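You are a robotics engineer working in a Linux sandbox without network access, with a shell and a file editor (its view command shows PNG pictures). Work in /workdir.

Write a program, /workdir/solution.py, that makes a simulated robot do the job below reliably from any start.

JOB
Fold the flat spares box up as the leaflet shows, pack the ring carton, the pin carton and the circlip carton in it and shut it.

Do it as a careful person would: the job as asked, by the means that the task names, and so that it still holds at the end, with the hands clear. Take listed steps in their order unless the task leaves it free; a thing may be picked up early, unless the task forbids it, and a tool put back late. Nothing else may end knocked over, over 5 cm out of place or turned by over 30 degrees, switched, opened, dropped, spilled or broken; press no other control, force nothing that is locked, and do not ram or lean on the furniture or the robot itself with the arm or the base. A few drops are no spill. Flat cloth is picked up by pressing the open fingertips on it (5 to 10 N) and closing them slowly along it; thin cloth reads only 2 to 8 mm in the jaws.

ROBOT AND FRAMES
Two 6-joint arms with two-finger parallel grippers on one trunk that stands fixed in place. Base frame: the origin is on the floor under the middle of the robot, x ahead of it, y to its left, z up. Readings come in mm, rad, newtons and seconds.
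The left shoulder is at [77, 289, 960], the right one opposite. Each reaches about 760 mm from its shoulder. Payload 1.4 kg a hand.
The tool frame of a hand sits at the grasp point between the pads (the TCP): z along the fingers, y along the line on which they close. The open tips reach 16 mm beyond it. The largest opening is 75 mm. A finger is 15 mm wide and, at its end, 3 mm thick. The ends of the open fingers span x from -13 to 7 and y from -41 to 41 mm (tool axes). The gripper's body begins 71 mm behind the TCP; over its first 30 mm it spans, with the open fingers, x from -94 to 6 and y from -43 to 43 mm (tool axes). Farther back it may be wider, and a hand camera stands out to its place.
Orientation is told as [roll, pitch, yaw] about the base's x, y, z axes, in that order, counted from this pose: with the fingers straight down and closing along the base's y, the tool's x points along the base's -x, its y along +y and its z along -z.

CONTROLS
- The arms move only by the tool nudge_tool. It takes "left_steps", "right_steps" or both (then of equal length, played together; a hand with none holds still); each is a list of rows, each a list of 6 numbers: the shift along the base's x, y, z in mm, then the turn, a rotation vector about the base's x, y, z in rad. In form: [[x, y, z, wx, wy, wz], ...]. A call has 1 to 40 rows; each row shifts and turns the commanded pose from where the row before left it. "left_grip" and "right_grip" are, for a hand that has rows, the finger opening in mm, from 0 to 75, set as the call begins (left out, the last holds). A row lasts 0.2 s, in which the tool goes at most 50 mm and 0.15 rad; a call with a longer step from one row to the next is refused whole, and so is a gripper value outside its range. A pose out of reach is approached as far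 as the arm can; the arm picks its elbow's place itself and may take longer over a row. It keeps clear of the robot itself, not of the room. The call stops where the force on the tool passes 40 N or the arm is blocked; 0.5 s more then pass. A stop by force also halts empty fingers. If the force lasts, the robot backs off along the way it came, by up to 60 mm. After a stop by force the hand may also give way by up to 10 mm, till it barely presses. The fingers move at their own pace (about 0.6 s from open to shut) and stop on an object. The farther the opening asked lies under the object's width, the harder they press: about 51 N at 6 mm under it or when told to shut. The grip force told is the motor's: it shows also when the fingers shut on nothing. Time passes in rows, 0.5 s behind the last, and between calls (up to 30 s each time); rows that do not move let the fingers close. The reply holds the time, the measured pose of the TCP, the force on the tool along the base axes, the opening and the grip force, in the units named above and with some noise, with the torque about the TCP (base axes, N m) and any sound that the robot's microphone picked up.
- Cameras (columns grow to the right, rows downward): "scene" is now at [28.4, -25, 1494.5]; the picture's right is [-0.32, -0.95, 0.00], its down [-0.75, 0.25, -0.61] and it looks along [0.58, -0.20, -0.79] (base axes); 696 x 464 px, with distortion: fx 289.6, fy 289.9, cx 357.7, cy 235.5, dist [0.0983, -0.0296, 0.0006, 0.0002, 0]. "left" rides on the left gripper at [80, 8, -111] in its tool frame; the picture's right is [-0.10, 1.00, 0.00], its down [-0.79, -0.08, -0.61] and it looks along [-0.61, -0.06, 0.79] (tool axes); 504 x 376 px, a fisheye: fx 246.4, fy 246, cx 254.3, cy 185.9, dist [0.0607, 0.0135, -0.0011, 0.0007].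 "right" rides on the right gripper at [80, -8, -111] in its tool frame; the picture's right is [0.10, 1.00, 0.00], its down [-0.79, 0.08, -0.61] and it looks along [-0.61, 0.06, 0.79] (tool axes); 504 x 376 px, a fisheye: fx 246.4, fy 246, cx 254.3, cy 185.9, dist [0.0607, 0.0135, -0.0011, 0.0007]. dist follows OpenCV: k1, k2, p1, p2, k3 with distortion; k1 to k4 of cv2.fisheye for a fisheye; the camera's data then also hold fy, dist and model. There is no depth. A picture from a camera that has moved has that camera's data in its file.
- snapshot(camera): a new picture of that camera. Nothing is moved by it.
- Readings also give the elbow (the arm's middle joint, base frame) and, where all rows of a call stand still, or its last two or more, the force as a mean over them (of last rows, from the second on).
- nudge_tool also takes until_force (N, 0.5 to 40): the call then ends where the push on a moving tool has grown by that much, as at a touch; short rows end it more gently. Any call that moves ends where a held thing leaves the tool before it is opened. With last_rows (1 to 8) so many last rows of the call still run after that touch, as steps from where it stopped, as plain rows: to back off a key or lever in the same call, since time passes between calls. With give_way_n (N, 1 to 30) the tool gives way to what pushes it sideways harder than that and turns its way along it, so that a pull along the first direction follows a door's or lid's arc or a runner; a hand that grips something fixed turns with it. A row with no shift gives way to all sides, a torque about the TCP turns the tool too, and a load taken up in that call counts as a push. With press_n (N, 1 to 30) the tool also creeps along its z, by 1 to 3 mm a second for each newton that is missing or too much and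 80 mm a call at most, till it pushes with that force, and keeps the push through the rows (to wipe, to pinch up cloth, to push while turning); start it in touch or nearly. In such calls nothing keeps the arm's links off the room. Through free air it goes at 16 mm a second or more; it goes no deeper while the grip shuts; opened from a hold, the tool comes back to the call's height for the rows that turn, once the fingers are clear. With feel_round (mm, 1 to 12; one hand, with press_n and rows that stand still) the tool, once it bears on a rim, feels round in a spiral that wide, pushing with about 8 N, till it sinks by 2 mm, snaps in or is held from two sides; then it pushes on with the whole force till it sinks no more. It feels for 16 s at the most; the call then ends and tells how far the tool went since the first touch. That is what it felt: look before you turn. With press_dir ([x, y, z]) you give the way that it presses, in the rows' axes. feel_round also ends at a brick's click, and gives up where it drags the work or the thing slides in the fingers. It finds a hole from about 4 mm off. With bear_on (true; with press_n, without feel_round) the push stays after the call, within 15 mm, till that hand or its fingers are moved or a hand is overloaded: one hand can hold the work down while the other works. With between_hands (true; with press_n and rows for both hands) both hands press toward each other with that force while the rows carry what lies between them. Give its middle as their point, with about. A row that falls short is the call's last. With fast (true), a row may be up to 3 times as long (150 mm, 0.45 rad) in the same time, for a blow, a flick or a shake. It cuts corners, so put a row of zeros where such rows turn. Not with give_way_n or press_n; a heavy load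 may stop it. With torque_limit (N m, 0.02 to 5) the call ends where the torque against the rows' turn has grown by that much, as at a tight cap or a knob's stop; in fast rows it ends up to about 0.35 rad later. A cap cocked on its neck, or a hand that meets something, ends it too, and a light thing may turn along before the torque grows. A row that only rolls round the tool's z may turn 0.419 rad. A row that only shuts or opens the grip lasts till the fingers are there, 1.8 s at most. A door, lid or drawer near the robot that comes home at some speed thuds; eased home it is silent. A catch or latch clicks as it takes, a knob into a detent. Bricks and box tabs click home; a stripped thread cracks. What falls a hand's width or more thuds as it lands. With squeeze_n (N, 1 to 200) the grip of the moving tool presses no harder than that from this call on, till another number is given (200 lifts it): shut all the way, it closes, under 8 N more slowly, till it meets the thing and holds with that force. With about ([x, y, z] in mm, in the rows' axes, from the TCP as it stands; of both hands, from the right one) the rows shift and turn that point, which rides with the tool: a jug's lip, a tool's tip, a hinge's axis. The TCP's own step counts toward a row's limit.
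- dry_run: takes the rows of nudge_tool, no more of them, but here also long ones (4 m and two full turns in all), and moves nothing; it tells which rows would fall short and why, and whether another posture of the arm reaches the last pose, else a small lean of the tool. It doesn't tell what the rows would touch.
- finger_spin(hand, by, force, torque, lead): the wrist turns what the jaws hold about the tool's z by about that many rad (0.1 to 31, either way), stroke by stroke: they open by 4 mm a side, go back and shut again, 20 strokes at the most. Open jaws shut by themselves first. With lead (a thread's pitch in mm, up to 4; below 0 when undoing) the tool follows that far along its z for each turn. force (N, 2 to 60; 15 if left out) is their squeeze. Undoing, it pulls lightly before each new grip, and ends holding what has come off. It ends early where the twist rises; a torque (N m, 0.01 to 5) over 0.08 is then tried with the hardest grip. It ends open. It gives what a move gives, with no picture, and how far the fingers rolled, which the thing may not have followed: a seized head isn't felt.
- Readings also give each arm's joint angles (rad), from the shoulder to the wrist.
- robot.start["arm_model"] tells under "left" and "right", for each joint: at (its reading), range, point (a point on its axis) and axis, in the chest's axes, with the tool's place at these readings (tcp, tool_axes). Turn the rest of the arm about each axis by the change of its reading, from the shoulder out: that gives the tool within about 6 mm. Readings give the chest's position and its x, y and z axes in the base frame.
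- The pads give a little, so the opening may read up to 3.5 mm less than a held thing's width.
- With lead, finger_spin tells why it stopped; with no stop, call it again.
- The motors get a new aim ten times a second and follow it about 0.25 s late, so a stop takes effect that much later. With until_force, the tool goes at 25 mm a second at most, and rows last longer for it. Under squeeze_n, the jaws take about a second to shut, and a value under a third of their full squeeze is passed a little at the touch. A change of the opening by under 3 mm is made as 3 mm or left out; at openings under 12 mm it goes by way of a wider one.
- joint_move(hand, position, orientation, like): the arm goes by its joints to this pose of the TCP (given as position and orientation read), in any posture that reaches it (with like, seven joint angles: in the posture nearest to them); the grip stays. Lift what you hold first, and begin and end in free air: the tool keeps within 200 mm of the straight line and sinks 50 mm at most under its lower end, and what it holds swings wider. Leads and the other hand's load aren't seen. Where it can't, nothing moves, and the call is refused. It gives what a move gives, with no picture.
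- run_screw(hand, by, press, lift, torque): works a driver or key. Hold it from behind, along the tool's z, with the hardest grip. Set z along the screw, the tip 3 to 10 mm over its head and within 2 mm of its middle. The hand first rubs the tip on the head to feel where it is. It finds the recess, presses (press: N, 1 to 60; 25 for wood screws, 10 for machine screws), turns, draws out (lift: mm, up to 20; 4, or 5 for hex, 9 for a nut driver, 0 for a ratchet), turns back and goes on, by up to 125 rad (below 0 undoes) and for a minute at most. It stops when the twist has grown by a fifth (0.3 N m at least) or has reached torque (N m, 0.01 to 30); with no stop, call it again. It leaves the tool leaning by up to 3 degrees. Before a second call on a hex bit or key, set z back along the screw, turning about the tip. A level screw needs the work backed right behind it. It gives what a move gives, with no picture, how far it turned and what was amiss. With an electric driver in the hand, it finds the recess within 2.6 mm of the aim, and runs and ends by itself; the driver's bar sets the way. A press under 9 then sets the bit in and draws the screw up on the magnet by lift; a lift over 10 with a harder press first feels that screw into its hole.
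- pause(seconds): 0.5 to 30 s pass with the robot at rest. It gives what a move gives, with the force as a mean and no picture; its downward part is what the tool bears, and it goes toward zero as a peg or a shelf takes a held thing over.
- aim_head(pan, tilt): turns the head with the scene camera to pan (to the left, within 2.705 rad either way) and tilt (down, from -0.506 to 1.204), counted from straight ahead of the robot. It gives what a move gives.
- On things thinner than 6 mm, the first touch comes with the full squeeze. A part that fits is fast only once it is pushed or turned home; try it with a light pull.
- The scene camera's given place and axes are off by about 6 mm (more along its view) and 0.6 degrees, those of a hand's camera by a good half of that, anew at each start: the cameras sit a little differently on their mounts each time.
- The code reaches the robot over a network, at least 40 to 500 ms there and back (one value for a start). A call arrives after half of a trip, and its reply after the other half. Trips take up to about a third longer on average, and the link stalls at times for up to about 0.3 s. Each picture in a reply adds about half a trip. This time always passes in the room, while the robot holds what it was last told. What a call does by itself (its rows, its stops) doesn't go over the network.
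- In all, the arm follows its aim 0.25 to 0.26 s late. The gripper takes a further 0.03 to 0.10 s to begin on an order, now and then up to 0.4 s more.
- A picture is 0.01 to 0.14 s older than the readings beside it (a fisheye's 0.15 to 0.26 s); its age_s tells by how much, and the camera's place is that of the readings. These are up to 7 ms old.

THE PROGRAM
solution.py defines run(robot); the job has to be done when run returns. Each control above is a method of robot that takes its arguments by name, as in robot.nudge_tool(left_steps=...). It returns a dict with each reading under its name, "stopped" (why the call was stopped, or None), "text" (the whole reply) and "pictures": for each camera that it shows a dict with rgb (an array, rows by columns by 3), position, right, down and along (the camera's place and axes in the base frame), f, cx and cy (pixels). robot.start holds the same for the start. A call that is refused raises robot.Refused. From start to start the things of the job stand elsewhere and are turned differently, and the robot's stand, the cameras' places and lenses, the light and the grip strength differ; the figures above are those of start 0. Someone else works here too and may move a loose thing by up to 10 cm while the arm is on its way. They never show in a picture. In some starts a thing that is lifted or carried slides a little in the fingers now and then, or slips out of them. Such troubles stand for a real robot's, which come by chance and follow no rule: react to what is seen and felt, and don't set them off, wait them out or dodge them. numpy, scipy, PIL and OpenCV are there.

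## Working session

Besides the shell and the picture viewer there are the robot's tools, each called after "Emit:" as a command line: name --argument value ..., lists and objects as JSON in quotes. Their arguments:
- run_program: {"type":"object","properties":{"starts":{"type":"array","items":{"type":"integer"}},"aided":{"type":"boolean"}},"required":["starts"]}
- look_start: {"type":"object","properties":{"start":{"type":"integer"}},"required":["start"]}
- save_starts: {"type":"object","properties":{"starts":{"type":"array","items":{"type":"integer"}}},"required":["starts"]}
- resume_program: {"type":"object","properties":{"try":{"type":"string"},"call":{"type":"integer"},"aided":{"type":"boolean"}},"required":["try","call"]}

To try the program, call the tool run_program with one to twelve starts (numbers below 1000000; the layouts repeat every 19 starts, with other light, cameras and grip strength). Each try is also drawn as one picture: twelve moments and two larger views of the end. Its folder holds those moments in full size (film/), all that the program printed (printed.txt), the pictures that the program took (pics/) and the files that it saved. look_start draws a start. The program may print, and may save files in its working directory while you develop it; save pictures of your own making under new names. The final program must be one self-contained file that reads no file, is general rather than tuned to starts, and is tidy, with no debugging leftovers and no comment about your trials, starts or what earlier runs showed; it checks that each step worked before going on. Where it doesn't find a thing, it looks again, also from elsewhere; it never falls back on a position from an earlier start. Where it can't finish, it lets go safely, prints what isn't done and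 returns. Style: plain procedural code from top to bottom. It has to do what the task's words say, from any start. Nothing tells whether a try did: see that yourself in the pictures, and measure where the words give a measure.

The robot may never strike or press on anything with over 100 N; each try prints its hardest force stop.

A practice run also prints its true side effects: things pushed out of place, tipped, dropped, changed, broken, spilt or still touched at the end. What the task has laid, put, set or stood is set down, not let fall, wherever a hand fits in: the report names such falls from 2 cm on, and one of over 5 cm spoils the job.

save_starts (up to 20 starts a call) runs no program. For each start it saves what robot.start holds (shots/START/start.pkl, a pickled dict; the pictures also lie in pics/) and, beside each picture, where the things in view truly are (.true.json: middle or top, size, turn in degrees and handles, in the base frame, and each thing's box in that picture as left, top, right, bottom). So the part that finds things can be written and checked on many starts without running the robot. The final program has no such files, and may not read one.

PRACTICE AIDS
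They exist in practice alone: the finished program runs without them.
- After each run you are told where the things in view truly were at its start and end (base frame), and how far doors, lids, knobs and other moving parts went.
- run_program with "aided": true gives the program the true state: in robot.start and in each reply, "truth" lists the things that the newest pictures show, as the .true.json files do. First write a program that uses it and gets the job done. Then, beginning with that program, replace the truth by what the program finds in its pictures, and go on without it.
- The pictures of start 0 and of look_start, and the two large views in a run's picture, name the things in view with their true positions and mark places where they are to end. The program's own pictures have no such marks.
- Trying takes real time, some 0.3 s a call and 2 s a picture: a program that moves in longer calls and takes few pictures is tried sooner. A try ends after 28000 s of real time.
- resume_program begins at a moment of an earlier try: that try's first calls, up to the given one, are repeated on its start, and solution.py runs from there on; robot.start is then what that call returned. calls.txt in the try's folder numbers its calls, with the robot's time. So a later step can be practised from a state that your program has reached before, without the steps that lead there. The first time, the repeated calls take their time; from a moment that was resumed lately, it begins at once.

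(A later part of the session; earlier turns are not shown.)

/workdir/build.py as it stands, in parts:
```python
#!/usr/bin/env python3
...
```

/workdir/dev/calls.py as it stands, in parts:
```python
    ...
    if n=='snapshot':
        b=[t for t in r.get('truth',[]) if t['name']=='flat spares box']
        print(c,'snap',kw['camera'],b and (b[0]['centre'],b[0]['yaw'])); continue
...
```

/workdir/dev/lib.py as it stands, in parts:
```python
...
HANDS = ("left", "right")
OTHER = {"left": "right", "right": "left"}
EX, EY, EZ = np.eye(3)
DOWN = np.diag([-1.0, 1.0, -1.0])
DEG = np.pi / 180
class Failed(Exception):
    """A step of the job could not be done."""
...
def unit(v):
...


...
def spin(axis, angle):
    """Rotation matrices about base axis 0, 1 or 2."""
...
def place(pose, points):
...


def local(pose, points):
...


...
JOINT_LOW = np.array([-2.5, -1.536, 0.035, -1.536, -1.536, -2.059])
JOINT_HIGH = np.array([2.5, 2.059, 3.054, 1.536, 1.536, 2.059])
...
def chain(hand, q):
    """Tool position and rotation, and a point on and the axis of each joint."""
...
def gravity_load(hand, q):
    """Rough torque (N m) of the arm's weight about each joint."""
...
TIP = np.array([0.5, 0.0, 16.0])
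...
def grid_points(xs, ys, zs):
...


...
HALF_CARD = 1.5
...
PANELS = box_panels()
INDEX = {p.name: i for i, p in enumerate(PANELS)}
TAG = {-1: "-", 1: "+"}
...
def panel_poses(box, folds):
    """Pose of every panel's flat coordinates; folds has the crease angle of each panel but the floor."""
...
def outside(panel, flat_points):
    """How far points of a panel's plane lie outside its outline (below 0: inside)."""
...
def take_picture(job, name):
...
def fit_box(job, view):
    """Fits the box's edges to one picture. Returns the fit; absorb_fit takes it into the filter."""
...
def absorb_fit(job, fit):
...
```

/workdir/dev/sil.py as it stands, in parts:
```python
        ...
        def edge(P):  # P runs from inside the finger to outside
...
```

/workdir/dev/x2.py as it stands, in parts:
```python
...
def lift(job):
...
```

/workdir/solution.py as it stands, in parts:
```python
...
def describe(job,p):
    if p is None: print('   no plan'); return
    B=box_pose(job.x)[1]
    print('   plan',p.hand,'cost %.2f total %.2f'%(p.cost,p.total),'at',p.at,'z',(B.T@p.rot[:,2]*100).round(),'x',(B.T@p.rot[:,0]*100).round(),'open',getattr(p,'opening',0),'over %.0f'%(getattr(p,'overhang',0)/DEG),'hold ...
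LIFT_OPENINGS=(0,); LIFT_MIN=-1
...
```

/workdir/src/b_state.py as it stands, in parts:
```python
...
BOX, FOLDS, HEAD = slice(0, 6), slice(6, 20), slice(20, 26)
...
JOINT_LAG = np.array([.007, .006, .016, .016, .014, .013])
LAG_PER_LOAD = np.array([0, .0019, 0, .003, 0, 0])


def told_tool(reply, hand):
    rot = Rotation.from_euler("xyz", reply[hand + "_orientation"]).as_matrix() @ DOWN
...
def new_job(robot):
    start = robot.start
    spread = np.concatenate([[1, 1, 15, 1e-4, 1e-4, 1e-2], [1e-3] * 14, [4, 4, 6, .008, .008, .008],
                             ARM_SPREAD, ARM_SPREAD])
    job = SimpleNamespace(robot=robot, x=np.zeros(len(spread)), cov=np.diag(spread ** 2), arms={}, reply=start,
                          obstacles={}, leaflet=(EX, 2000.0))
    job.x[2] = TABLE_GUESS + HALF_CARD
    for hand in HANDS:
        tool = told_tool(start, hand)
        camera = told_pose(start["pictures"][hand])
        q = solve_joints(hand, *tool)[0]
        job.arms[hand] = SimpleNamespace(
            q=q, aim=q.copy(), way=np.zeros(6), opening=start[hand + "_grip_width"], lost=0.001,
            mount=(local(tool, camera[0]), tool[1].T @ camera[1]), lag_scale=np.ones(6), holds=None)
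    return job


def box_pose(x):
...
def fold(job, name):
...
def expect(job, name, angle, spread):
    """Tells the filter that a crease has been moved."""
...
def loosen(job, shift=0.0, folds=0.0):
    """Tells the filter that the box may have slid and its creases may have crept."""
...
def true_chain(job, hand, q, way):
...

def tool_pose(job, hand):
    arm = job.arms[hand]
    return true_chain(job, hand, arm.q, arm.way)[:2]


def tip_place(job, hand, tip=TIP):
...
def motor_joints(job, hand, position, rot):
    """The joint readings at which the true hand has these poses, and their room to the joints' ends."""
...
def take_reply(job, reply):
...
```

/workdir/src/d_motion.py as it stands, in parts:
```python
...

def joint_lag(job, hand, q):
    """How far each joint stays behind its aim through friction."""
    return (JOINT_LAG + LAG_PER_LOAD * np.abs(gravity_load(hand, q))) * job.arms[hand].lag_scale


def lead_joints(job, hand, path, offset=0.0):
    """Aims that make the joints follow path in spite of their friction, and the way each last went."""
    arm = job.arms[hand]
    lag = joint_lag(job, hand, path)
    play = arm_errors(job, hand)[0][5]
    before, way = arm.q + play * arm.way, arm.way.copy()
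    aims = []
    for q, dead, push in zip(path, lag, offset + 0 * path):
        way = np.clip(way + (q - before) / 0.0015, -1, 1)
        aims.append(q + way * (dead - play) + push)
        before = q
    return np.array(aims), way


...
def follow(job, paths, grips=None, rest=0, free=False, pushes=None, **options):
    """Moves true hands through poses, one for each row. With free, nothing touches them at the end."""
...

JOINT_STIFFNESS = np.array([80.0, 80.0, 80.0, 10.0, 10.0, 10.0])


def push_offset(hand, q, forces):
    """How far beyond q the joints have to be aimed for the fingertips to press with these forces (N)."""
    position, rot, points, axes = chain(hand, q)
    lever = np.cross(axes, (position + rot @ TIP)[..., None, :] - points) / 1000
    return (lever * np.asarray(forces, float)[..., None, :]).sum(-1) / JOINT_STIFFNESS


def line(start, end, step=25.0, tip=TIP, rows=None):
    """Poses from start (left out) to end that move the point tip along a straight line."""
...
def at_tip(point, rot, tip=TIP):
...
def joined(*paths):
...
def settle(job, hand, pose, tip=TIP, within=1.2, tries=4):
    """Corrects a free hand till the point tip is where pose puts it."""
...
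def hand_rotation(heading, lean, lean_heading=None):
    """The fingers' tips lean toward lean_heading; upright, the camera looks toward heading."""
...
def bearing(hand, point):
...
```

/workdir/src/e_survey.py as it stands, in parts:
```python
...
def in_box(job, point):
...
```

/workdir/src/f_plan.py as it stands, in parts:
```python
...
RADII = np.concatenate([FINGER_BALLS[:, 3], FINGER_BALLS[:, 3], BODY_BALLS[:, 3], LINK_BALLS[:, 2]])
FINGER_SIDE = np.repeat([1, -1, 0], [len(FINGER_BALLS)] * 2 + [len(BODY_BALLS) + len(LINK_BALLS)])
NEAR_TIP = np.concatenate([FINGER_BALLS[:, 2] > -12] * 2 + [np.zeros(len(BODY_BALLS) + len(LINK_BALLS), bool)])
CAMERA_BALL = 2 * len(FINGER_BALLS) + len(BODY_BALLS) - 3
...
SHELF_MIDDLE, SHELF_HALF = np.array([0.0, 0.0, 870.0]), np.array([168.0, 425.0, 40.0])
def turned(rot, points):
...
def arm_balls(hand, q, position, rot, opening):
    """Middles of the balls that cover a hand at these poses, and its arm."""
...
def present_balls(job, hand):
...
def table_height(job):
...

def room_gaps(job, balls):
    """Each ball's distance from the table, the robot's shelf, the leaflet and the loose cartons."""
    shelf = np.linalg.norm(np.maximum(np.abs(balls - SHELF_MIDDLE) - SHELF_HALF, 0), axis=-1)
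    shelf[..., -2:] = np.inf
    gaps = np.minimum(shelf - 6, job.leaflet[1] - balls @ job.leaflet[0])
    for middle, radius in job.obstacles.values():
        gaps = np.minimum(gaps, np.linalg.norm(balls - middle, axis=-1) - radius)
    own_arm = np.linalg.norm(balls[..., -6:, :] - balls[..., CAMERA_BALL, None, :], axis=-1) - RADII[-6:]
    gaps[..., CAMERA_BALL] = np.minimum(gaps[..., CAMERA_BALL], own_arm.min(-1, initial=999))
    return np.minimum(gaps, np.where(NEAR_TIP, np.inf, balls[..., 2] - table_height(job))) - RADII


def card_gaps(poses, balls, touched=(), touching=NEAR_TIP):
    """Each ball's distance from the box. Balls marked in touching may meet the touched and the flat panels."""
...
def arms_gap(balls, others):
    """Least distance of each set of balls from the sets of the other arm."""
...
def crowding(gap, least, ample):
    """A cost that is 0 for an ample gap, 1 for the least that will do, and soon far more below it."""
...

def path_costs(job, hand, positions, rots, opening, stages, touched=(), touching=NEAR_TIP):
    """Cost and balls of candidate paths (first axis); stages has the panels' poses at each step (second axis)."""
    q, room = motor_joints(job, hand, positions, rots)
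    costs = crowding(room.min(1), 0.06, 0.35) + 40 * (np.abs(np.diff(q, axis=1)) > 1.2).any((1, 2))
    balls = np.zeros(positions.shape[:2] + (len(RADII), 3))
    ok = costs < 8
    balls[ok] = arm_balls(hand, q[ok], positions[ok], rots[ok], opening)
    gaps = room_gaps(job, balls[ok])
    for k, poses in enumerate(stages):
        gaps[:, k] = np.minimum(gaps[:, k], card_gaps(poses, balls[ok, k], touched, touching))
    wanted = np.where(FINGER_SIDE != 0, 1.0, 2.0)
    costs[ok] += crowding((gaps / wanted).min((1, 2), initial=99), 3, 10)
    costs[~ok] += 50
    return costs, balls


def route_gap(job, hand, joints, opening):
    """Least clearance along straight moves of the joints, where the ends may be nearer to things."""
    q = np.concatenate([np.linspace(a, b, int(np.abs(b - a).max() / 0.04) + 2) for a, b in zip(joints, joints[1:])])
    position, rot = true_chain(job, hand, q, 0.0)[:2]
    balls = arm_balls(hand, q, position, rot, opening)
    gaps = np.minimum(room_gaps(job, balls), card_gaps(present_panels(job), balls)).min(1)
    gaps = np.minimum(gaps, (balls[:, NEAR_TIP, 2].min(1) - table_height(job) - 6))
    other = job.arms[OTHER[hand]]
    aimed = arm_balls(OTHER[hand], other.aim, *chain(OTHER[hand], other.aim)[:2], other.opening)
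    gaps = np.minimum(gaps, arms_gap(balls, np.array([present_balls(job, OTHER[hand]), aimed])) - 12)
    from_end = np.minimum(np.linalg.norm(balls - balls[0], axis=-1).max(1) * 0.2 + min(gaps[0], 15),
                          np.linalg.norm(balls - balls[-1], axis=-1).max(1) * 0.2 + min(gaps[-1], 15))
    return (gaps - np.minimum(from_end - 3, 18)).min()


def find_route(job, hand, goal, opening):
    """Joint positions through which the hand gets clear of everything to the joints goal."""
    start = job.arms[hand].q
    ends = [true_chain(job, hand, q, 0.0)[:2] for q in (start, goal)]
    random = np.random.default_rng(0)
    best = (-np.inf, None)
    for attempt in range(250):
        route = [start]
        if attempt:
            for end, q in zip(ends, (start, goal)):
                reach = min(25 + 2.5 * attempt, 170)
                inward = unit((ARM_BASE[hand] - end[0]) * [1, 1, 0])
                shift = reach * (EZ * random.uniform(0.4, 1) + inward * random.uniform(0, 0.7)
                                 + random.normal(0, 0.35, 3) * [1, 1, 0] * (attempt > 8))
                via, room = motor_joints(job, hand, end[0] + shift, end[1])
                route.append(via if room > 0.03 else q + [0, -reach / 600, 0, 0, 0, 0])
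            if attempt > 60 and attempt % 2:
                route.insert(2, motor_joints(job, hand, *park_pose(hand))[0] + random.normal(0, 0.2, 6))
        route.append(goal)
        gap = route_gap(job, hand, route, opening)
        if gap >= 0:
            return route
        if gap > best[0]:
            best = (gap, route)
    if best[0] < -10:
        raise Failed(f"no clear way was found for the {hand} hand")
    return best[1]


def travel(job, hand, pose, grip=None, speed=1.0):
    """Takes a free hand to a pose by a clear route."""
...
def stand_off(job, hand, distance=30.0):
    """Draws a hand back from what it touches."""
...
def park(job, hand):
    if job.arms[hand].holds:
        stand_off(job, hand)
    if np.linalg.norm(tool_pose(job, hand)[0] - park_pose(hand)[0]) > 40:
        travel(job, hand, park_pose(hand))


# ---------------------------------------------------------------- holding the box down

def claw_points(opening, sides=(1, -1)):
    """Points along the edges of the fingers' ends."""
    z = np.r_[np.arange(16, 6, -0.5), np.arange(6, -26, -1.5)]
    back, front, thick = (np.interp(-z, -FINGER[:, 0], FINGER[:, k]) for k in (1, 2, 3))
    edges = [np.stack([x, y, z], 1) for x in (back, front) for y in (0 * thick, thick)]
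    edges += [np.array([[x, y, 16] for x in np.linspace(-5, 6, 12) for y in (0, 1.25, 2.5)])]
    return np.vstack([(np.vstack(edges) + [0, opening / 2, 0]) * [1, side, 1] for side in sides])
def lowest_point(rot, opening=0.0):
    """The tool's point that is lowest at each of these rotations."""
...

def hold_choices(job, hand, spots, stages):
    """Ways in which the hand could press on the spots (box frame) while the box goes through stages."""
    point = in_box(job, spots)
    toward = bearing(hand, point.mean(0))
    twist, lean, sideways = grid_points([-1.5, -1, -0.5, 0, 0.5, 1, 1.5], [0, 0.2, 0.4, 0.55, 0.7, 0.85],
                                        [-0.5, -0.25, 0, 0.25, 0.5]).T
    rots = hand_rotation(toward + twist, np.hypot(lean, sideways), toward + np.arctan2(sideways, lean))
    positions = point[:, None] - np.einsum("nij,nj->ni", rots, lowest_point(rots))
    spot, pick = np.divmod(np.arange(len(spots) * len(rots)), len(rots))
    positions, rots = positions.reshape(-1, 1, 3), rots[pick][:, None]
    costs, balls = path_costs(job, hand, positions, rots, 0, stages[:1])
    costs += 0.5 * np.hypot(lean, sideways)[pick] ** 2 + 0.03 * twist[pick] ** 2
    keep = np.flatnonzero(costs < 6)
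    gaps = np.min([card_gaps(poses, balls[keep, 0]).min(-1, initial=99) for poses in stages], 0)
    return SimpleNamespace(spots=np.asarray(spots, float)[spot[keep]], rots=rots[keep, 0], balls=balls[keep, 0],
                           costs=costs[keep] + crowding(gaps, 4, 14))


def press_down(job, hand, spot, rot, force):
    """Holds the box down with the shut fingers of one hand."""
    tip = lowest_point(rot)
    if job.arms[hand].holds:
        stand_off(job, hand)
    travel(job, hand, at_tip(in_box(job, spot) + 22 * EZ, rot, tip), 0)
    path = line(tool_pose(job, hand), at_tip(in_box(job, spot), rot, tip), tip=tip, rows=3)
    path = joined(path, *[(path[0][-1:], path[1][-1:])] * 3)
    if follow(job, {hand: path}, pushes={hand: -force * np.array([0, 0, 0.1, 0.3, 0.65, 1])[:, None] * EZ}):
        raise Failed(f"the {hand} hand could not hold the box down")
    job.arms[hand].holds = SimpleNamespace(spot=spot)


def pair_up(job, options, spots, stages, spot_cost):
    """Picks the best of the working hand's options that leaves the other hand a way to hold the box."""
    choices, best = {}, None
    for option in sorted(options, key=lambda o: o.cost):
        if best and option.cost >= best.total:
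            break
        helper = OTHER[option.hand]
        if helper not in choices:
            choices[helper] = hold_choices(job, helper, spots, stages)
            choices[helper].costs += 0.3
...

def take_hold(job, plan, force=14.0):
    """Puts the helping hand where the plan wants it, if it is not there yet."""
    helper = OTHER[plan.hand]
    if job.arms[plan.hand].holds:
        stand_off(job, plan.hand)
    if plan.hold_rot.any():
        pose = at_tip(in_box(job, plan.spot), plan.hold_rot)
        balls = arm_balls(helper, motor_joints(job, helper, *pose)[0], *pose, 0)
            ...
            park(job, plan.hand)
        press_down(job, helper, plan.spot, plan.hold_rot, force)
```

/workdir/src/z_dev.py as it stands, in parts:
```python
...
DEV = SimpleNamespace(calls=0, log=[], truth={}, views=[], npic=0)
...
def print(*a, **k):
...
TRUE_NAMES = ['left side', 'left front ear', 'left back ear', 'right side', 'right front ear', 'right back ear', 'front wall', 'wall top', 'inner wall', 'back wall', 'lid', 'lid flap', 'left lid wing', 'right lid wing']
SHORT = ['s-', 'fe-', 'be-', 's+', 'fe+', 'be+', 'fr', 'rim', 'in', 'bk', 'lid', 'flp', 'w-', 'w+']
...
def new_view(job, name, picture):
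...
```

```bash
cd /workdir; python3 - <<'E'
s=open('src/b_state.py').read()
s=s.replace("""LAG_PER_LOAD = np.array([0, .0019, 0, .003, 0, 0])
""","""LAG_PER_LOAD = np.array([0, .0019, 0, .003, 0, 0])
JOINT_STIFFNESS = np.array([80.0, 80.0, 80.0, 10.0, 10.0, 10.0])  # N m per rad between aim and reading
JOINT_FLEX = np.array([.001, .001, .002, .015, .018, .018])       # rad per N m between reading and link
""")
s=s.replace("""def tool_pose(job, hand):
    arm = job.arms[hand]
    return true_chain(job, hand, arm.q, arm.way)[:2]
""","""def joint_lag(job, hand, q):
    \"\"\"How far each joint stays behind its aim through friction.\"\"\"
    return (JOINT_LAG + LAG_PER_LOAD * np.abs(gravity_load(hand, q))) * job.arms[hand].lag_scale


def joint_strain(job, hand):
    \"\"\"The torque (N m) with which each joint pushes, beyond what friction explains.\"\"\"
    arm = job.arms[hand]
    lag = 1.2 * joint_lag(job, hand, arm.q)
    return JOINT_STIFFNESS * (arm.aim - arm.q - np.clip(arm.aim - arm.q, -lag, lag))


def tool_pose(job, hand):
    arm = job.arms[hand]
    return true_chain(job, hand, arm.q - JOINT_FLEX * joint_strain(job, hand), arm.way)[:2]
""")
open('src/b_state.py','w').write(s)
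s=open('src/d_motion.py').read()
a=s.index("def joint_lag"); b=s.index("def lead_joints"); s=s[:a]+s[b:]
s=s.replace("JOINT_STIFFNESS = np.array([80.0, 80.0, 80.0, 10.0, 10.0, 10.0])\n\n\n","")
s=s.replace(".sum(-1) / JOINT_STIFFNESS",".sum(-1) * (1 / JOINT_STIFFNESS + JOINT_FLEX)")
s=s.replace("before, way = arm.q + play * arm.way, arm.way.copy()","before, way = arm.q + play * arm.way - JOINT_FLEX * joint_strain(job, hand), arm.way.copy()")
open('src/d_motion.py','w').write(s)

s=open('src/f_plan.py').read()
a=s.index("def path_costs"); b=s.index("def route_gap")
s=s[:a]+'''def aimed_balls(hand, q, forces, opening):
    """The balls where the motors aim while they push, which the robot keeps clear of itself, and the joints' room."""
    aims = q + push_offset(hand, q, forces)
    return arm_balls(hand, aims, *chain(hand, aims)[:2], opening), np.minimum(aims - JOINT_LOW, JOINT_HIGH - aims).min(-1)


def path_costs(job, hand, positions, rots, opening, stages, forces, touched=(), touching=NEAR_TIP):
    """Rates candidate paths (first axis). stages has the panels' poses at each step (second axis)."""
    q, room = motor_joints(job, hand, positions, rots)
    costs = crowding(room.min(1), 0.06, 0.35) + 40 * (np.abs(np.diff(q, axis=1)) > 1.2).any((1, 2))
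    keep = np.flatnonzero(costs < 6)
    balls = arm_balls(hand, q[keep], positions[keep], rots[keep], opening)
    gaps = room_gaps(job, balls)
    for k, poses in enumerate(stages):
        gaps[:, k] = np.minimum(gaps[:, k], card_gaps(poses, balls[:, k], touched, touching))
    costs = costs[keep] + crowding((gaps / np.where(FINGER_SIDE != 0, 1.0, 2.0)).min((1, 2), initial=99), 3, 10)
    keep, balls, costs = keep[costs < 8], balls[costs < 8], costs[costs < 8]
    aimed, room = aimed_balls(hand, q[keep], np.broadcast_to(forces, positions.shape)[keep], opening)
    costs += crowding(room.min(1), 0.03, 0.12) + crowding(shelf_gaps(aimed).min((1, 2), initial=99), 0, 10)
    costs += job.variety * job.random.random(len(costs))
    return SimpleNamespace(keep=keep, costs=costs, balls=balls, aimed=aimed)


'''+s[b:]
s=s.replace('''def room_gaps(job, balls):
    """Each ball's distance from the table, the robot's shelf, the leaflet and the loose cartons."""
    shelf = np.linalg.norm(np.maximum(np.abs(balls - SHELF_MIDDLE) - SHELF_HALF, 0), axis=-1)
    shelf[..., -2:] = np.inf
    gaps = np.minimum(shelf - 6, job.leaflet[1] - balls @ job.leaflet[0])
''','''def shelf_gaps(balls):
    gaps = np.linalg.norm(np.maximum(np.abs(balls - SHELF_MIDDLE) - SHELF_HALF, 0), axis=-1) - RADII - 6
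    gaps[..., -2:] = np.inf
    return gaps


def room_gaps(job, balls):
    """Each ball's distance from the table, the robot's shelf, the leaflet and the loose cartons."""
    gaps = np.minimum(shelf_gaps(balls) + RADII, job.leaflet[1] - balls @ job.leaflet[0])
''')
a=s.index("def hold_choices"); b=s.index("def take_hold")
s=s[:a]+'''def hold_choices(job, hand, spots, stages):
    """Ways in which the hand could press on the spots (box frame) while the box goes through stages."""
    point = in_box(job, spots)
    toward = bearing(hand, point.mean(0))
    twist, lean, sideways = grid_points([-1.5, -1, -0.5, 0, 0.5, 1, 1.5], [0, 0.2, 0.4, 0.55, 0.7, 0.85],
                                        [-0.5, -0.25, 0, 0.25, 0.5]).T
    rots = hand_rotation(toward + twist, np.hypot(lean, sideways), toward + np.arctan2(sideways, lean))
    positions = point[:, None] - np.einsum("nij,nj->ni", rots, lowest_point(rots))
    spot, pick = np.divmod(np.arange(len(spots) * len(rots)), len(rots))
    rated = path_costs(job, hand, positions.reshape(-1, 1, 3), rots[pick][:, None], 0, stages[:1], -HOLD_FORCE * EZ)
    spot, pick = spot[rated.keep], pick[rated.keep]
    choices = SimpleNamespace(spots=spots[spot], rots=rots[pick], balls=rated.balls[:, 0], aimed=rated.aimed[:, 0],
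                              costs=rated.costs + 0.4 + 0.5 * np.hypot(lean, sideways)[pick] ** 2
                              + 0.03 * twist[pick] ** 2)
    arm = job.arms[hand]
    if arm.holds is not None and np.linalg.norm(spots - arm.holds, axis=1).min() < 1:
        present = dict(spots=arm.holds, rots=np.zeros((3, 3)), balls=present_balls(job, hand), costs=job.variety,
                       aimed=aimed_balls(hand, arm.aim, np.zeros(3), 0)[0])
        for key, value in present.items():
            setattr(choices, key, np.concatenate([getattr(choices, key), [value]]))
    gaps = np.min([card_gaps(poses, choices.balls).min(-1, initial=99) for poses in stages], 0)
    choices.costs += crowding(gaps, 4, 14)
    return choices


def hold_strain(job, spots, support, points, forces):
    """How near the supporting panel, held at each of the spots, comes to tipping or turning under forces at points."""
    box = box_pose(job.x)
    points, forces = local(box, points), forces @ box[1]
    down = HOLD_FORCE - forces[:, 2]
    centres = (HOLD_FORCE * spots[:, None] - forces[:, 2:] * points + forces * points[:, 2:]) / down[:, None]
    twists = np.cross(points - spots[:, None], forces)[..., 2] / down
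    return (crowding(-outside(PANELS[INDEX[support]], centres).max(1), 5, 45)
            + 0.5 * (np.abs(twists).max(1) / 20) ** 2)


def best_few(rated, count):
    """Indices into rated of its cheapest candidates whose hands lie well apart."""
    costs, picks = rated.costs.copy(), []
    body = rated.balls[:, rated.balls.shape[1] // 2, [CAMERA_BALL, CAMERA_BALL - 1]].reshape(len(costs), 6)
    while len(picks) < count and len(costs) and costs.min() < 10:
        picks.append(costs.argmin())
        costs[np.linalg.norm(body - body[picks[-1]], axis=1) < 75] = np.inf
    return picks


def pair_up(job, options, support, stages):
    """Picks the best of the working hand's options that leaves the other hand a way to hold the support down."""
    choices, best = {}, None
    for option in sorted(options, key=lambda o: o.cost):
        if best and option.cost >= best.total:
            break
        helper = OTHER[option.hand]
        if helper not in choices:
            choices[helper] = hold_choices(job, helper, HOLD_SPOTS[support], stages)
        holds = choices[helper]
        if len(holds.costs) == 0:
            continue
        costs = holds.costs + hold_strain(job, holds.spots, support, option.points, option.forces)
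        order = np.argsort(costs)[:600]
        costs = costs[order] + crowding(arms_gap(holds.balls[order], option.balls), 15, 50)
        order, costs = order[np.argsort(costs)[:150]], np.sort(costs)[:150]
        costs += crowding(arms_gap(holds.aimed[order], option.aimed), 3, 18)
        option.total = option.cost + costs.min()
        pick = order[costs.argmin()]
        option.spot, option.hold_rot = holds.spots[pick], holds.rots[pick]
        if best is None or option.total < best.total:
            best = option
    if best is None or best.total > 14:
        raise Failed("the hands cannot both get at the box")
    return best


def press_down(job, hand, spot, rot):
    """Holds the box down with the shut fingers of one hand."""
    tip = lowest_point(rot)
    if job.arms[hand].holds is not None:
        stand_off(job, hand)
    travel(job, hand, at_tip(in_box(job, spot) + 22 * EZ, rot, tip), 0)
    path = line(tool_pose(job, hand), at_tip(in_box(job, spot), rot, tip), tip=tip, rows=3)
    path = joined(path, *[(path[0][-1:], path[1][-1:])] * 3)
    job.arms[hand].holds = spot
    if follow(job, {hand: path}, pushes={hand: -HOLD_FORCE * np.array([0, 0, 0.1, 0.3, 0.65, 1])[:, None] * EZ}):
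        raise Failed(f"the {hand} hand could not hold the box down")


'''+s[b:]
s=s.replace("def take_hold(job, plan, force=14.0):","def take_hold(job, plan):").replace("plan.hold_rot, force)","plan.hold_rot)")
s=s.replace("if job.arms[plan.hand].holds:","if job.arms[plan.hand].holds is not None:").replace("    if job.arms[hand].holds:\n","    if job.arms[hand].holds is not None:\n")
s=s.replace("""holding the box down

""","""holding the box down

HOLD_FORCE = 16.0
HOLD_SPOTS = {"floor": grid_points([-64, -32, 0, 32, 64], [-40, 0, 40], [HALF_CARD]),
              "lid": grid_points([-50, -25, 0, 25, 50], [140, 165, 190, 215], [HALF_CARD])}


""")
s=s.replace("""    other = job.arms[OTHER[hand]]
    aimed = arm_balls(OTHER[hand], other.aim, *chain(OTHER[hand], other.aim)[:2], other.opening)
""","""    other = job.arms[OTHER[hand]]
    aimed = aimed_balls(OTHER[hand], other.aim, np.zeros(3), other.opening)[0]
""")
s=s.replace("    random = np.random.default_rng(0)\n","    random = job.random\n")
open('src/f_plan.py','w').write(s)
s=open('src/b_state.py').read()
s=s.replace("obstacles={}, leaflet=(EX, 2000.0))","obstacles={}, leaflet=(EX, 2000.0), random=np.random.default_rng(0), variety=0.0)")
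open('src/b_state.py','w').write(s)
E
cat > src/g_fold.py <<'E'
# ---------------------------------------------------------------- bending creases

CREASE_MOMENT = 0.92  # N mm for each mm of crease, while it yields
KEPT_SHARE = 0.58     # of the angle at which a crease is held for some seconds


def crease_moment(name):
    panel = PANELS[INDEX[name]]
    on_crease = panel.corners[np.abs((panel.corners - panel.point[:2]) @ panel.way[:2]) < 0.1]
    return CREASE_MOMENT * np.linalg.norm(on_crease[0] - on_crease[-1])


def lever(name, spot):
    """Distance on the flat blank from a crease to a spot."""
    panel = PANELS[INDEX[name]]
    return (spot - panel.point[:2]) @ panel.way[:2]


def folded(job, angles):
    """The panels' poses with some creases at other angles. Keys are panel names."""
    folds = job.x[FOLDS].copy()
    for name, angle in angles.items():
        folds[INDEX[name] - 1] = angle
    return panel_poses(box_pose(job.x), folds)


def tool_choices(toward, tilts, leans, twists):
    """Rotations whose fingertips tilt toward a heading and lean across it (degrees)."""
    tilt, lean, twist = grid_points(tilts, leans, twists).T * DEG
    rots = spin(2, toward) @ spin(1, -tilt) @ spin(0, lean) @ spin(2, twist) @ DOWN
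    return rots[rots[:, 2, 2] < -0.62]


def heading_of(way):
    return np.arctan2(way[1], way[0])


def through(job, hand, points, rot, tip, forces=None, **options):
    """Takes the tool's point tip through points, one for each row."""
    points = np.asarray(points, float)
    path = (points - rot @ tip, np.repeat(rot[None], len(points), 0))
    if follow(job, {hand: path}, pushes=None if forces is None else {hand: np.asarray(forces)}, **options):
        raise Failed(f"the {hand} hand was stopped at the box")


def edge_contact(rots, inward):
    """For shut fingers that stand on the table and push the card's edge: the tool's point that meets the edge's
    foot, and by how much (rad) they overhang the edge."""
    points = turned(rots, claw_points(0))
    heights = points[..., 2] - points[..., 2].min(1, keepdims=True)
    lead = points @ inward
    front = np.stack([np.where(heights <= h, lead, -np.inf).max(1) for h in (0.9, 3.0, 7.0)], 1)
    overhang = np.arctan(np.maximum((front[:, 1] - front[:, 0]) / 2.1, (front[:, 2] - front[:, 1]) / 4))
    rows = np.arange(len(rots))
    pick = np.where(heights <= 3, lead, -np.inf).argmax(1)
    return np.einsum("nji,nj->ni", rots, points[rows, pick] - heights[rows, pick, None] * EZ), overhang


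def lift_arc(job, lift, spot, shares):
    """The stages of a lift, and at each the edge's foot, the way out from the crease and the finger's force."""
    rises = lift.rise * np.asarray(shares, float)
    stages = [folded(job, {lift.crease: fold(job, lift.crease) + rise}) for rise in rises]
    points = np.array([place(poses[INDEX[lift.panel]], [*spot, -HALF_CARD]) for poses in stages])
    axes = np.array([poses[INDEX[lift.crease]][1] for poses in stages])
    ways = axes @ PANELS[INDEX[lift.crease]].way
    need = crease_moment(lift.crease) / lever(lift.crease, spot)
    return stages, points, ways, need * np.minimum(rises / 0.2, 1)[:, None] * axes[..., 2] - (2.5 + 1.5 * need) * ways


def plan_lift(job, lift):
    options = []
    for spot in lift.spots:
        stages, points, ways, forces = lift_arc(job, lift, spot, [0, 0, 0.3, 1])
        points[0], forces[0] = points[0] + 12 * ways[0] + 20 * EZ, 0
        choices = tool_choices(heading_of(-ways[0]), np.arange(-40, 33, 8), np.arange(-45, 46, 15), np.arange(0, 360, 30))
        tips, overhang = edge_contact(choices, -ways[0])
        choices, tips, overhang = (a[overhang < 42 * DEG] for a in (choices, tips, overhang))
        rots = np.repeat(choices[:, None], len(points), 1)
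        positions = points - np.einsum("nkij,nj->nki", rots, tips)
        for hand in HANDS:
            rated = path_costs(job, hand, positions, rots, 0, stages, forces, [lift.panel])
            rated.costs += (overhang[rated.keep] / (35 * DEG)) ** 2 + 0.6 * (1 + choices[rated.keep, 2, 2])
            options += [SimpleNamespace(hand=hand, cost=rated.costs[i], balls=rated.balls[i], aimed=rated.aimed[i],
                                        rot=choices[rated.keep[i]], tip=tips[rated.keep[i]], at=spot,
                                        points=points[1:], forces=forces[1:]) for i in best_few(rated, 5)]
    return pair_up(job, options, lift.support, stages[1:])


def lift_edge(job, lift):
    """Pushes a fingertip against an edge that lies on the table and carries it up by friction."""
    plan = plan_lift(job, lift)
    describe(job, plan)
    hand, rot, tip = plan.hand, plan.rot, plan.tip
    take_hold(job, plan)
    shares = [0, 0.07, 0.16, 0.26, 0.38, 0.52, 0.67, 0.83, 1]
    _, points, ways, _ = lift_arc(job, lift, plan.at, shares)
    travel(job, hand, at_tip(points[0] + 12 * ways[0] + 20 * EZ, rot, tip), 0)
    glance(job, hand)
    _, points, ways, forces = lift_arc(job, lift, plan.at, shares)
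    out = unit(ways[0] * [1, 1, 0])
    foot = np.r_[points[0, :2], table_height(job)]
    settle(job, hand, at_tip(foot + 9 * out + 9 * EZ, rot, tip), tip, 3, 1)
    through(job, hand, [foot + a * out + b * EZ for a, b in ((9, 4), (9, 0), (9, 0), (5, 0), (1, 0), (0, 0), (0, 0))],
            rot, tip, [a * forces[0] - b * EZ for a, b in ((0, 0), (0, 1), (0, 3), (0.15, 3), (0.3, 3), (0.6, 3), (1, 2))],
            rest=1)
    miss = tip_place(job, hand, tip) - points[0]
    print('      contact', plan.hand, 'out %.1f up %.1f' % (miss @ out, miss[2]))
    if miss @ out > -12:
        through(job, hand, points[1:] + miss * [1, 1, 0], rot, tip, forces[1:], rest=3)
        miss2 = tip_place(job, hand, tip) - points[-1] - miss * [1, 1, 0]
        print('      lifted', lift.crease, 'miss radial %.1f' % (miss2 @ ways[-1]), trs())
    here = tip_place(job, hand, tip)
    clear = max(here[2], points[-1, 2]) + 4
    through(job, hand, [np.r_[(here + (foot + 14 * out - here) * s)[:2], here[2] + (clear - here[2]) * s]
                        for s in (0.1, 0.4, 0.7, 1)], rot, tip, np.array([0.4, 0, 0, 0])[:, None] * forces[-1], free=True)
    expect(job, lift.crease, fold(job, lift.crease) + 0.4 * lift.rise, 8 * DEG)
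    glance(job, hand)


def touch_positions(rots, points, edge_point, outward, push, depth):
    """Tool positions at which the finger (its points) reaches depth past a panel's edge and just touches it."""
    along = np.cross(outward, push)
    axis = rots[..., 2] - (rots[..., 2] @ along)[:, None] * along
    inward = np.where((axis @ push < 0)[:, None], unit(axis), -outward)
    sideways = np.cross(along, -inward)
    cloud = turned(rots, points)
    deep, lead = np.einsum("cnj,cj->cn", cloud, inward), np.einsum("cnj,cj->cn", cloud, sideways)
    deepest = deep.max(1)
    counted = deep > deepest[:, None] - depth
    lead = np.where(counted, lead, -np.inf)
    near = np.exp((lead - lead.max(1, keepdims=True)) / 0.7)
    middle = (near * (cloud @ along)).sum(1) / near.sum(1)
    return (edge_point + inward * (depth - deepest)[:, None] - sideways * (lead.max(1) + HALF_CARD)[:, None]
            - along * middle[:, None])


def stroke_stages(job, stroke, count):
    """The panels' poses at even steps of a stroke, and the size of its push at each."""
    angles = np.array([list(key.values()) for key in stroke.keys])
    length = np.r_[0, np.cumsum(np.abs(np.diff(angles, axis=0)).max(1) + 1e-6)]
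    steps = np.linspace(0, length[-1], count)
    stages = [folded(job, {name: np.interp(s, length, angles[:, k]) for k, name in enumerate(stroke.keys[0])})
              for s in steps]
    return stages, np.interp(steps, length, stroke.pushes)


def stroke_path(job, stroke, spot, rots, points, stages, sizes):
    """Tool positions and forces (candidate, stage) of a push on a panel."""
    positions, forces = [], []
    for poses, size in zip(stages, sizes):
        origin, axes = poses[INDEX[stroke.panel]]
        outward, push = axes @ stroke.outward, axes[:, 2]
        position = touch_positions(rots, points, place((origin, axes), [*spot, 0]), outward, push, stroke.depth)
        low = position[:, 2] + turned(rots, points[points[:, 2] == 16])[..., 2].min(1) - table_height(job)
        positions.append(position + np.maximum(4 - low, 0)[:, None] * EZ)
        slant = -(rots[..., 2] @ push) / np.maximum(-(rots[..., 2] @ outward) - 0.15, 0.01)
        forces.append(size * (push - np.clip(slant + 0.3, 0, stroke.thrust)[:, None] * outward))
    return np.stack(positions, 1), np.stack(forces, 1)


def entry_shift(stroke, stages, rots):
    """From where the finger first touches to where it waits, clear of the panel."""
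    push = stages[0][INDEX[stroke.panel]][1][:, 2]
    across = push - (rots[..., 2] @ push)[..., None] * rots[..., 2]
    return -9 * unit(across * [1, 1, 0])


def plan_stroke(job, stroke):
    stages, sizes = stroke_stages(job, stroke, 5)
    normals = np.array([poses[INDEX[stroke.panel]][1][:, 2] for poses in stages])
    choices = tool_choices(heading_of(normals.sum(0)), np.arange(-42, 43, 14), np.arange(-42, 43, 14), np.arange(0, 360, 30))
    points = claw_points(0)[::3]
    options = []
    for spot in stroke.spots:
        contacts = np.array([place(poses[INDEX[stroke.panel]], [*spot, 0]) for poses in stages])
        for hand in HANDS:
            near = choices[motor_joints(job, hand, contacts[2] - choices @ TIP, choices)[1] > -0.15]
            if len(near) == 0:
                continue
            positions, forces = stroke_path(job, stroke, spot, near, points, stages, sizes)
            waiting = positions[:, :1] + entry_shift(stroke, stages, near)[:, None] + 25 * EZ
            rated = path_costs(job, hand, np.concatenate([waiting, positions], 1),
                               np.repeat(near[:, None], len(stages) + 1, 1), 0, stages[:1] + stages,
                               np.concatenate([0 * waiting, forces], 1), [stroke.panel], FINGER_SIDE != 0)
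            near, positions, forces = near[rated.keep], positions[rated.keep], forces[rated.keep]
            reach = np.linalg.norm(positions + (near @ TIP)[:, None] - contacts, axis=-1)
            rated.costs += (1.5 * (1 + near[:, 2, 2]) + 0.12 * ((reach / stroke.depth - 1) ** 2).sum(1)
                            + 2 * np.maximum(-(near[:, :, 2] @ normals[:2].T) - 0.85, 0).sum(1))
            options += [SimpleNamespace(hand=hand, cost=rated.costs[i], balls=rated.balls[i], aimed=rated.aimed[i],
                                        rot=near[i], at=spot, points=contacts, forces=forces[i])
                        for i in best_few(rated, 6)]
    return pair_up(job, options, stroke.support, stages)


def play_stroke(job, stroke):
    """Pushes a panel round with the shut fingers, holds it till the crease has set, and lets it come back."""
    plan = plan_stroke(job, stroke)
    describe(job, plan)
    hand, rot, origin = plan.hand, plan.rot, np.zeros(3)
    take_hold(job, plan)
    for last in (False, True):
        stages, sizes = stroke_stages(job, stroke, stroke.rows)
        positions, forces = (a[0] for a in stroke_path(job, stroke, plan.at, rot[None], claw_points(0), stages, sizes))
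        waiting = positions[0] + entry_shift(stroke, stages, rot)
        if not last:
            travel(job, hand, (waiting + 25 * EZ, rot), 0)
            glance(job, hand)
    pushes = np.array([poses[INDEX[stroke.panel]][1][:, 2] for poses in stages])
    forces *= np.minimum(np.arange(1, len(stages) + 1) / 3, 1)[:, None]
    through(job, hand, [waiting + 22 * EZ, waiting + 12 * EZ, waiting + 4 * EZ, waiting, *positions], rot, origin,
            np.vstack([np.zeros((4, 3)), forces]), rest=1)
    extra = 0.0
    for _ in range(3):
        short = (positions[-1] - tool_pose(job, hand)[0]) @ pushes[-1]
        print('      stroke', stroke.panel, hand, 'short %.1f' % short, 'miss', (tool_pose(job, hand)[0] - positions[-1]) @ box_pose(job.x)[1], 'extra %.1f' % extra, trs())
        if short < 1.5 or extra >= stroke.extra:
            break
        extra = min(extra + 0.2 * short + 0.2, stroke.extra)
        through(job, hand, positions[-1:], rot, origin, forces[-1:] + extra * pushes[-1], rest=1)
    take_reply(job, job.robot.pause(seconds=3))
    print('      held', trs())
    back = np.arange(len(stages) - 2, int(stroke.back * len(stages)) - 1, -1)
    fading = sizes[-1] * np.linspace(0.7, -0.3, len(back)).clip(0)
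    leaving = positions[back[-1]] - 5 * pushes[back[-1]] * [1, 1, 0]
    through(job, hand, [*positions[back], leaving, leaving + 12 * EZ, leaving + 26 * EZ], rot, origin,
            np.vstack([fading[:, None] * pushes[back], np.zeros((3, 3))]), free=True)
    glance(job, hand)


E
cat > dev/common.py <<'E'
def tipbox(job,h,T=TIP): return local(box_pose(job.x),tip_place(job,h,T))
def tr(name): return DEV.truth.get(TRUE_NAMES[SHORT.index(name)],{}).get('now',np.nan)
def tb(): return DEV.truth['flat spares box']['centre']+[DEV.truth['flat spares box']['yaw'],DEV.truth['flat spares box']['tilt']]
def wait(job,s): take_reply(job,job.robot.pause(seconds=s))
def cheat(job):
    for n,k in zip(TRUE_NAMES,PANELS[1:]):
        t=DEV.truth.get(n,{}).get('now')
        if t is not None: expect(job,k.name,t*DEG,1*DEG)
def trs(): return ' '.join('%s %.0f'%(k,tr(k)) for k in SHORT if abs(tr(k))>1.5)+(' TILT %.0f'%tb()[4] if 'flat spares box' in DEV.truth and tb()[4]>1 else '')
def glance(job,hand):
    pic=take_picture(job,hand); cheat(job); loosen(job,2.5); v=new_view(job,hand,pic); fit=fit_box(job,v)
    if fit.count>=25 and fit.share>.5: absorb_fit(job,fit)
    cheat(job); b=tb() if 'flat spares box' in DEV.truth else [0]*5
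    print('%4d %s %.2f/%d box %.0f %.0f %.1f y%.1f (%.0f %.0f y%.0f)'%(DEV.calls,hand[0],fit.share,fit.count,*job.x[:3],job.x[5]/DEG,b[0],b[1],b[3]),trs())
def describe(job,p):
    if p is None: print('   no plan'); return
    B=box_pose(job.x)[1]
    print('   plan',p.hand,'cost %.2f total %.2f'%(p.cost,p.total),'at',p.at,'z',(B.T@p.rot[:,2]*100).round(),'x',(B.T@p.rot[:,0]*100).round(),'hold',p.spot[:2],(B.T@p.hold_rot[:,2]*100).round())
E
cat > dev/x4.py <<'E'
def sides(job):
    job.leaflet=(unit([1,0,-.25]),unit([1,0,-.25])@[job.x[0]+290,0,740]); job.random=np.random.default_rng(0); job.variety=0
    for s in (-1,1):
        name='side'+TAG[s]; spots=[np.array([s*144.6,v]) for v in (0,-40,40)]
        for k in range(3):
            lift_edge(job,SimpleNamespace(crease=name,panel=name,spots=spots,rise=45*DEG,support='floor'))
            if fold(job,name)>10*DEG: break
        play_stroke(job,SimpleNamespace(panel=name,keys=[{name:fold(job,name)},{name:140*DEG}],pushes=[3,3.4],spots=spots,outward=s*EX,depth=11,rows=18,thrust=2.2,extra=2,back=.25,support='floor'))
def ears(job):
    for end,sv in (('front',-1),('back',1)):
        for s in (-1,1):
            name=end+' ear'+TAG[s]; wall='side'+TAG[s]; top=150*DEG
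            for k in range(3):
                w=fold(job,wall); now=fold(job,name)
                keys=[{name:now,wall:w},{name:now+20*DEG,wall:max(w,92*DEG) if now<40*DEG else w},{name:max(90*DEG,now+25*DEG),wall:w},{name:top,wall:w-15*DEG}]
                play_stroke(job,SimpleNamespace(panel=name,keys=keys,pushes=[1.2]*4,spots=[np.array([s*142.5,sv*(68.3+33)])],outward=s*EX,depth=14,rows=18,thrust=0,extra=1,back=.3,support='floor'))
                if fold(job,name)>74*DEG: break
                top+=10*DEG
DEV_STEPS=[('survey',survey),('sides',sides),('ears',ears)]
E
./build.py x4 16 sides
```

```text
resume 016_start4 call 21
```

Emit:
resume_program --try "016_start4" --call 21 --aided true

```text
start 4: the program ran to its end; ended at 454 s after 150 calls; force stops 0; side effects: kit box is still touched; picture: runs/024_start4/film.png
truly, at the start (base frame, mm): flat spares box middle [372.0, 136.0, 741.0], turned 2.0 degrees; ring carton middle [448.0, -132.0, 749.0], turned 167.0 degrees; flat spares box inside top [372.0, 137.0, 743.0], turned 2.0 degrees; pin carton middle [535.0, -189.0, 750.0], turned -83.0 degrees; circlip carton middle [525.0, -75.0, 749.0], turned -74.0 degrees; flat spares box left side middle [251.0, 132.0, 741.0], turned to 0.0 degrees (shut 90.0, open 0.0); flat spares box left front ear middle [255.0, 34.0, 741.0], turned to -0.0 degrees (shut 90.0, open 0.0); flat spares box front wall middle [375.0, 40.0, 741.0], turned to -0.0 degrees (shut 90.0, open 0.0); flat spares box wall top middle [376.0, 13.0, 741.0], turned to -0.0 degrees (shut 90.0, open 0.0); flat spares box inner wall middle [377.0, -14.0, 741.0], turned to -0.0 degrees (shut 90.0, open 0.0); flat spares box left back ear middle [248.0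, 227.0, 741.0], turned to 0.0 degrees (shut 90.0, open 0.0); flat spares box back wall middle [369.0, 231.0, 741.0], turned to -0.0 degrees (shut 90.0, open 0.0); flat spares box right side middle [492.0, 140.0, 741.0], turned to 0.0 degrees (shut 90.0, open 0.0); flat spares box right front ear middle [496.0, 42.0, 741.0], turned to -0.0 degrees (shut 90.0, open 0.0); flat spares box right back ear middle [489.0, 235.0, 741.0], turned to 0.0 degrees (shut 90.0, open 0.0); flat spares box left lid wing middle [255.0, 321.0, 741.0], turned to 0.0 degrees (shut 90.0, open 0.0)
truly, at the end (base frame, mm): flat spares box middle [372.0, 134.0, 741.0], turned 2.0 degrees; ring carton middle [448.0, -132.0, 749.0], turned 167.0 degrees; flat spares box inside top [372.0, 136.0, 743.0], turned 2.0 degrees; pin carton middle [535.0, -189.0, 750.0], turned -83.0 degrees; circlip carton middle [524.0, -71.0, 749.0], turned -74.0 degrees; flat spares box right back ear middle [488.0, 234.0, 742.0], turned to 0.1 degrees (shut 90.0, open 0.0); flat spares box front wall middle [376.0, 39.0, 742.0], turned to 0.0 degrees (shut 90.0, open 0.0); flat spares box back wall middle [368.0, 230.0, 742.0], turned to 0.0 degrees (shut 90.0, open 0.0); flat spares box right lid wing middle [474.0, 328.0, 742.0], turned to 0.0 degrees (shut 90.0, open 0.0); flat spares box wall top middle [377.0, 11.0, 742.0], turned to -0.0 degrees (shut 90.0, open 0.0); flat spares box right side middle [493.0, 139.0, 742.0], turned to 0.1 degrees (shut 90.0, open 0.0); flat spares box left side middle [251.0, 129.0, 742.0], turned to 0.1 degrees (shut 90.0, open 0.0); flat spares box inner wall middle [378.0, -16.0, 742.0], turned to 0.0 degrees (shut 90.0, open 0.0); flat spares box right front ear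 middle [496.0, 42.0, 742.0], turned to 0.0 degrees (shut 90.0, open 0.0); flat spares box left front ear middle [256.0, 32.0, 742.0], turned to -0.0 degrees (shut 90.0, open 0.0); flat spares box left back ear middle [248.0, 225.0, 742.0], turned to 0.0 degrees (shut 90.0, open 0.0)
truly, parts that move: flat spares box left side turns from 90 (shut) to 0 (open) degrees: 0 at the start, 0 to 1.3 on the way, 0.1 at the end; flat spares box left front ear turns from 90 (shut) to 0 (open) degrees: -0 at the start, -0 to -0 on the way, -0 at the end; flat spares box front wall turns from 90 (shut) to 0 (open) degrees: -0 at the start, -0 to -0 on the way, 0 at the end; flat spares box wall top turns from 90 (shut) to 0 (open) degrees: -0 at the start, -0 to -0 on the way, -0 at the end; flat spares box inner wall turns from 90 (shut) to 0 (open) degrees: -0 at the start, -0 to -0 on the way, 0 at the end; flat spares box left back ear turns from 90 (shut) to 0 (open) degrees: 0 at the start, 0 to 0 on the way, 0 at the end; flat spares box back wall turns from 90 (shut) to 0 (open) degrees: -0 at the start, -0 to -0 on the way, 0 at the end; flat spares box right side turns from 90 (shut) to 0 (open) degrees: 0 at the start, 0 to 0.4 on the way, 0.1 at the end
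```

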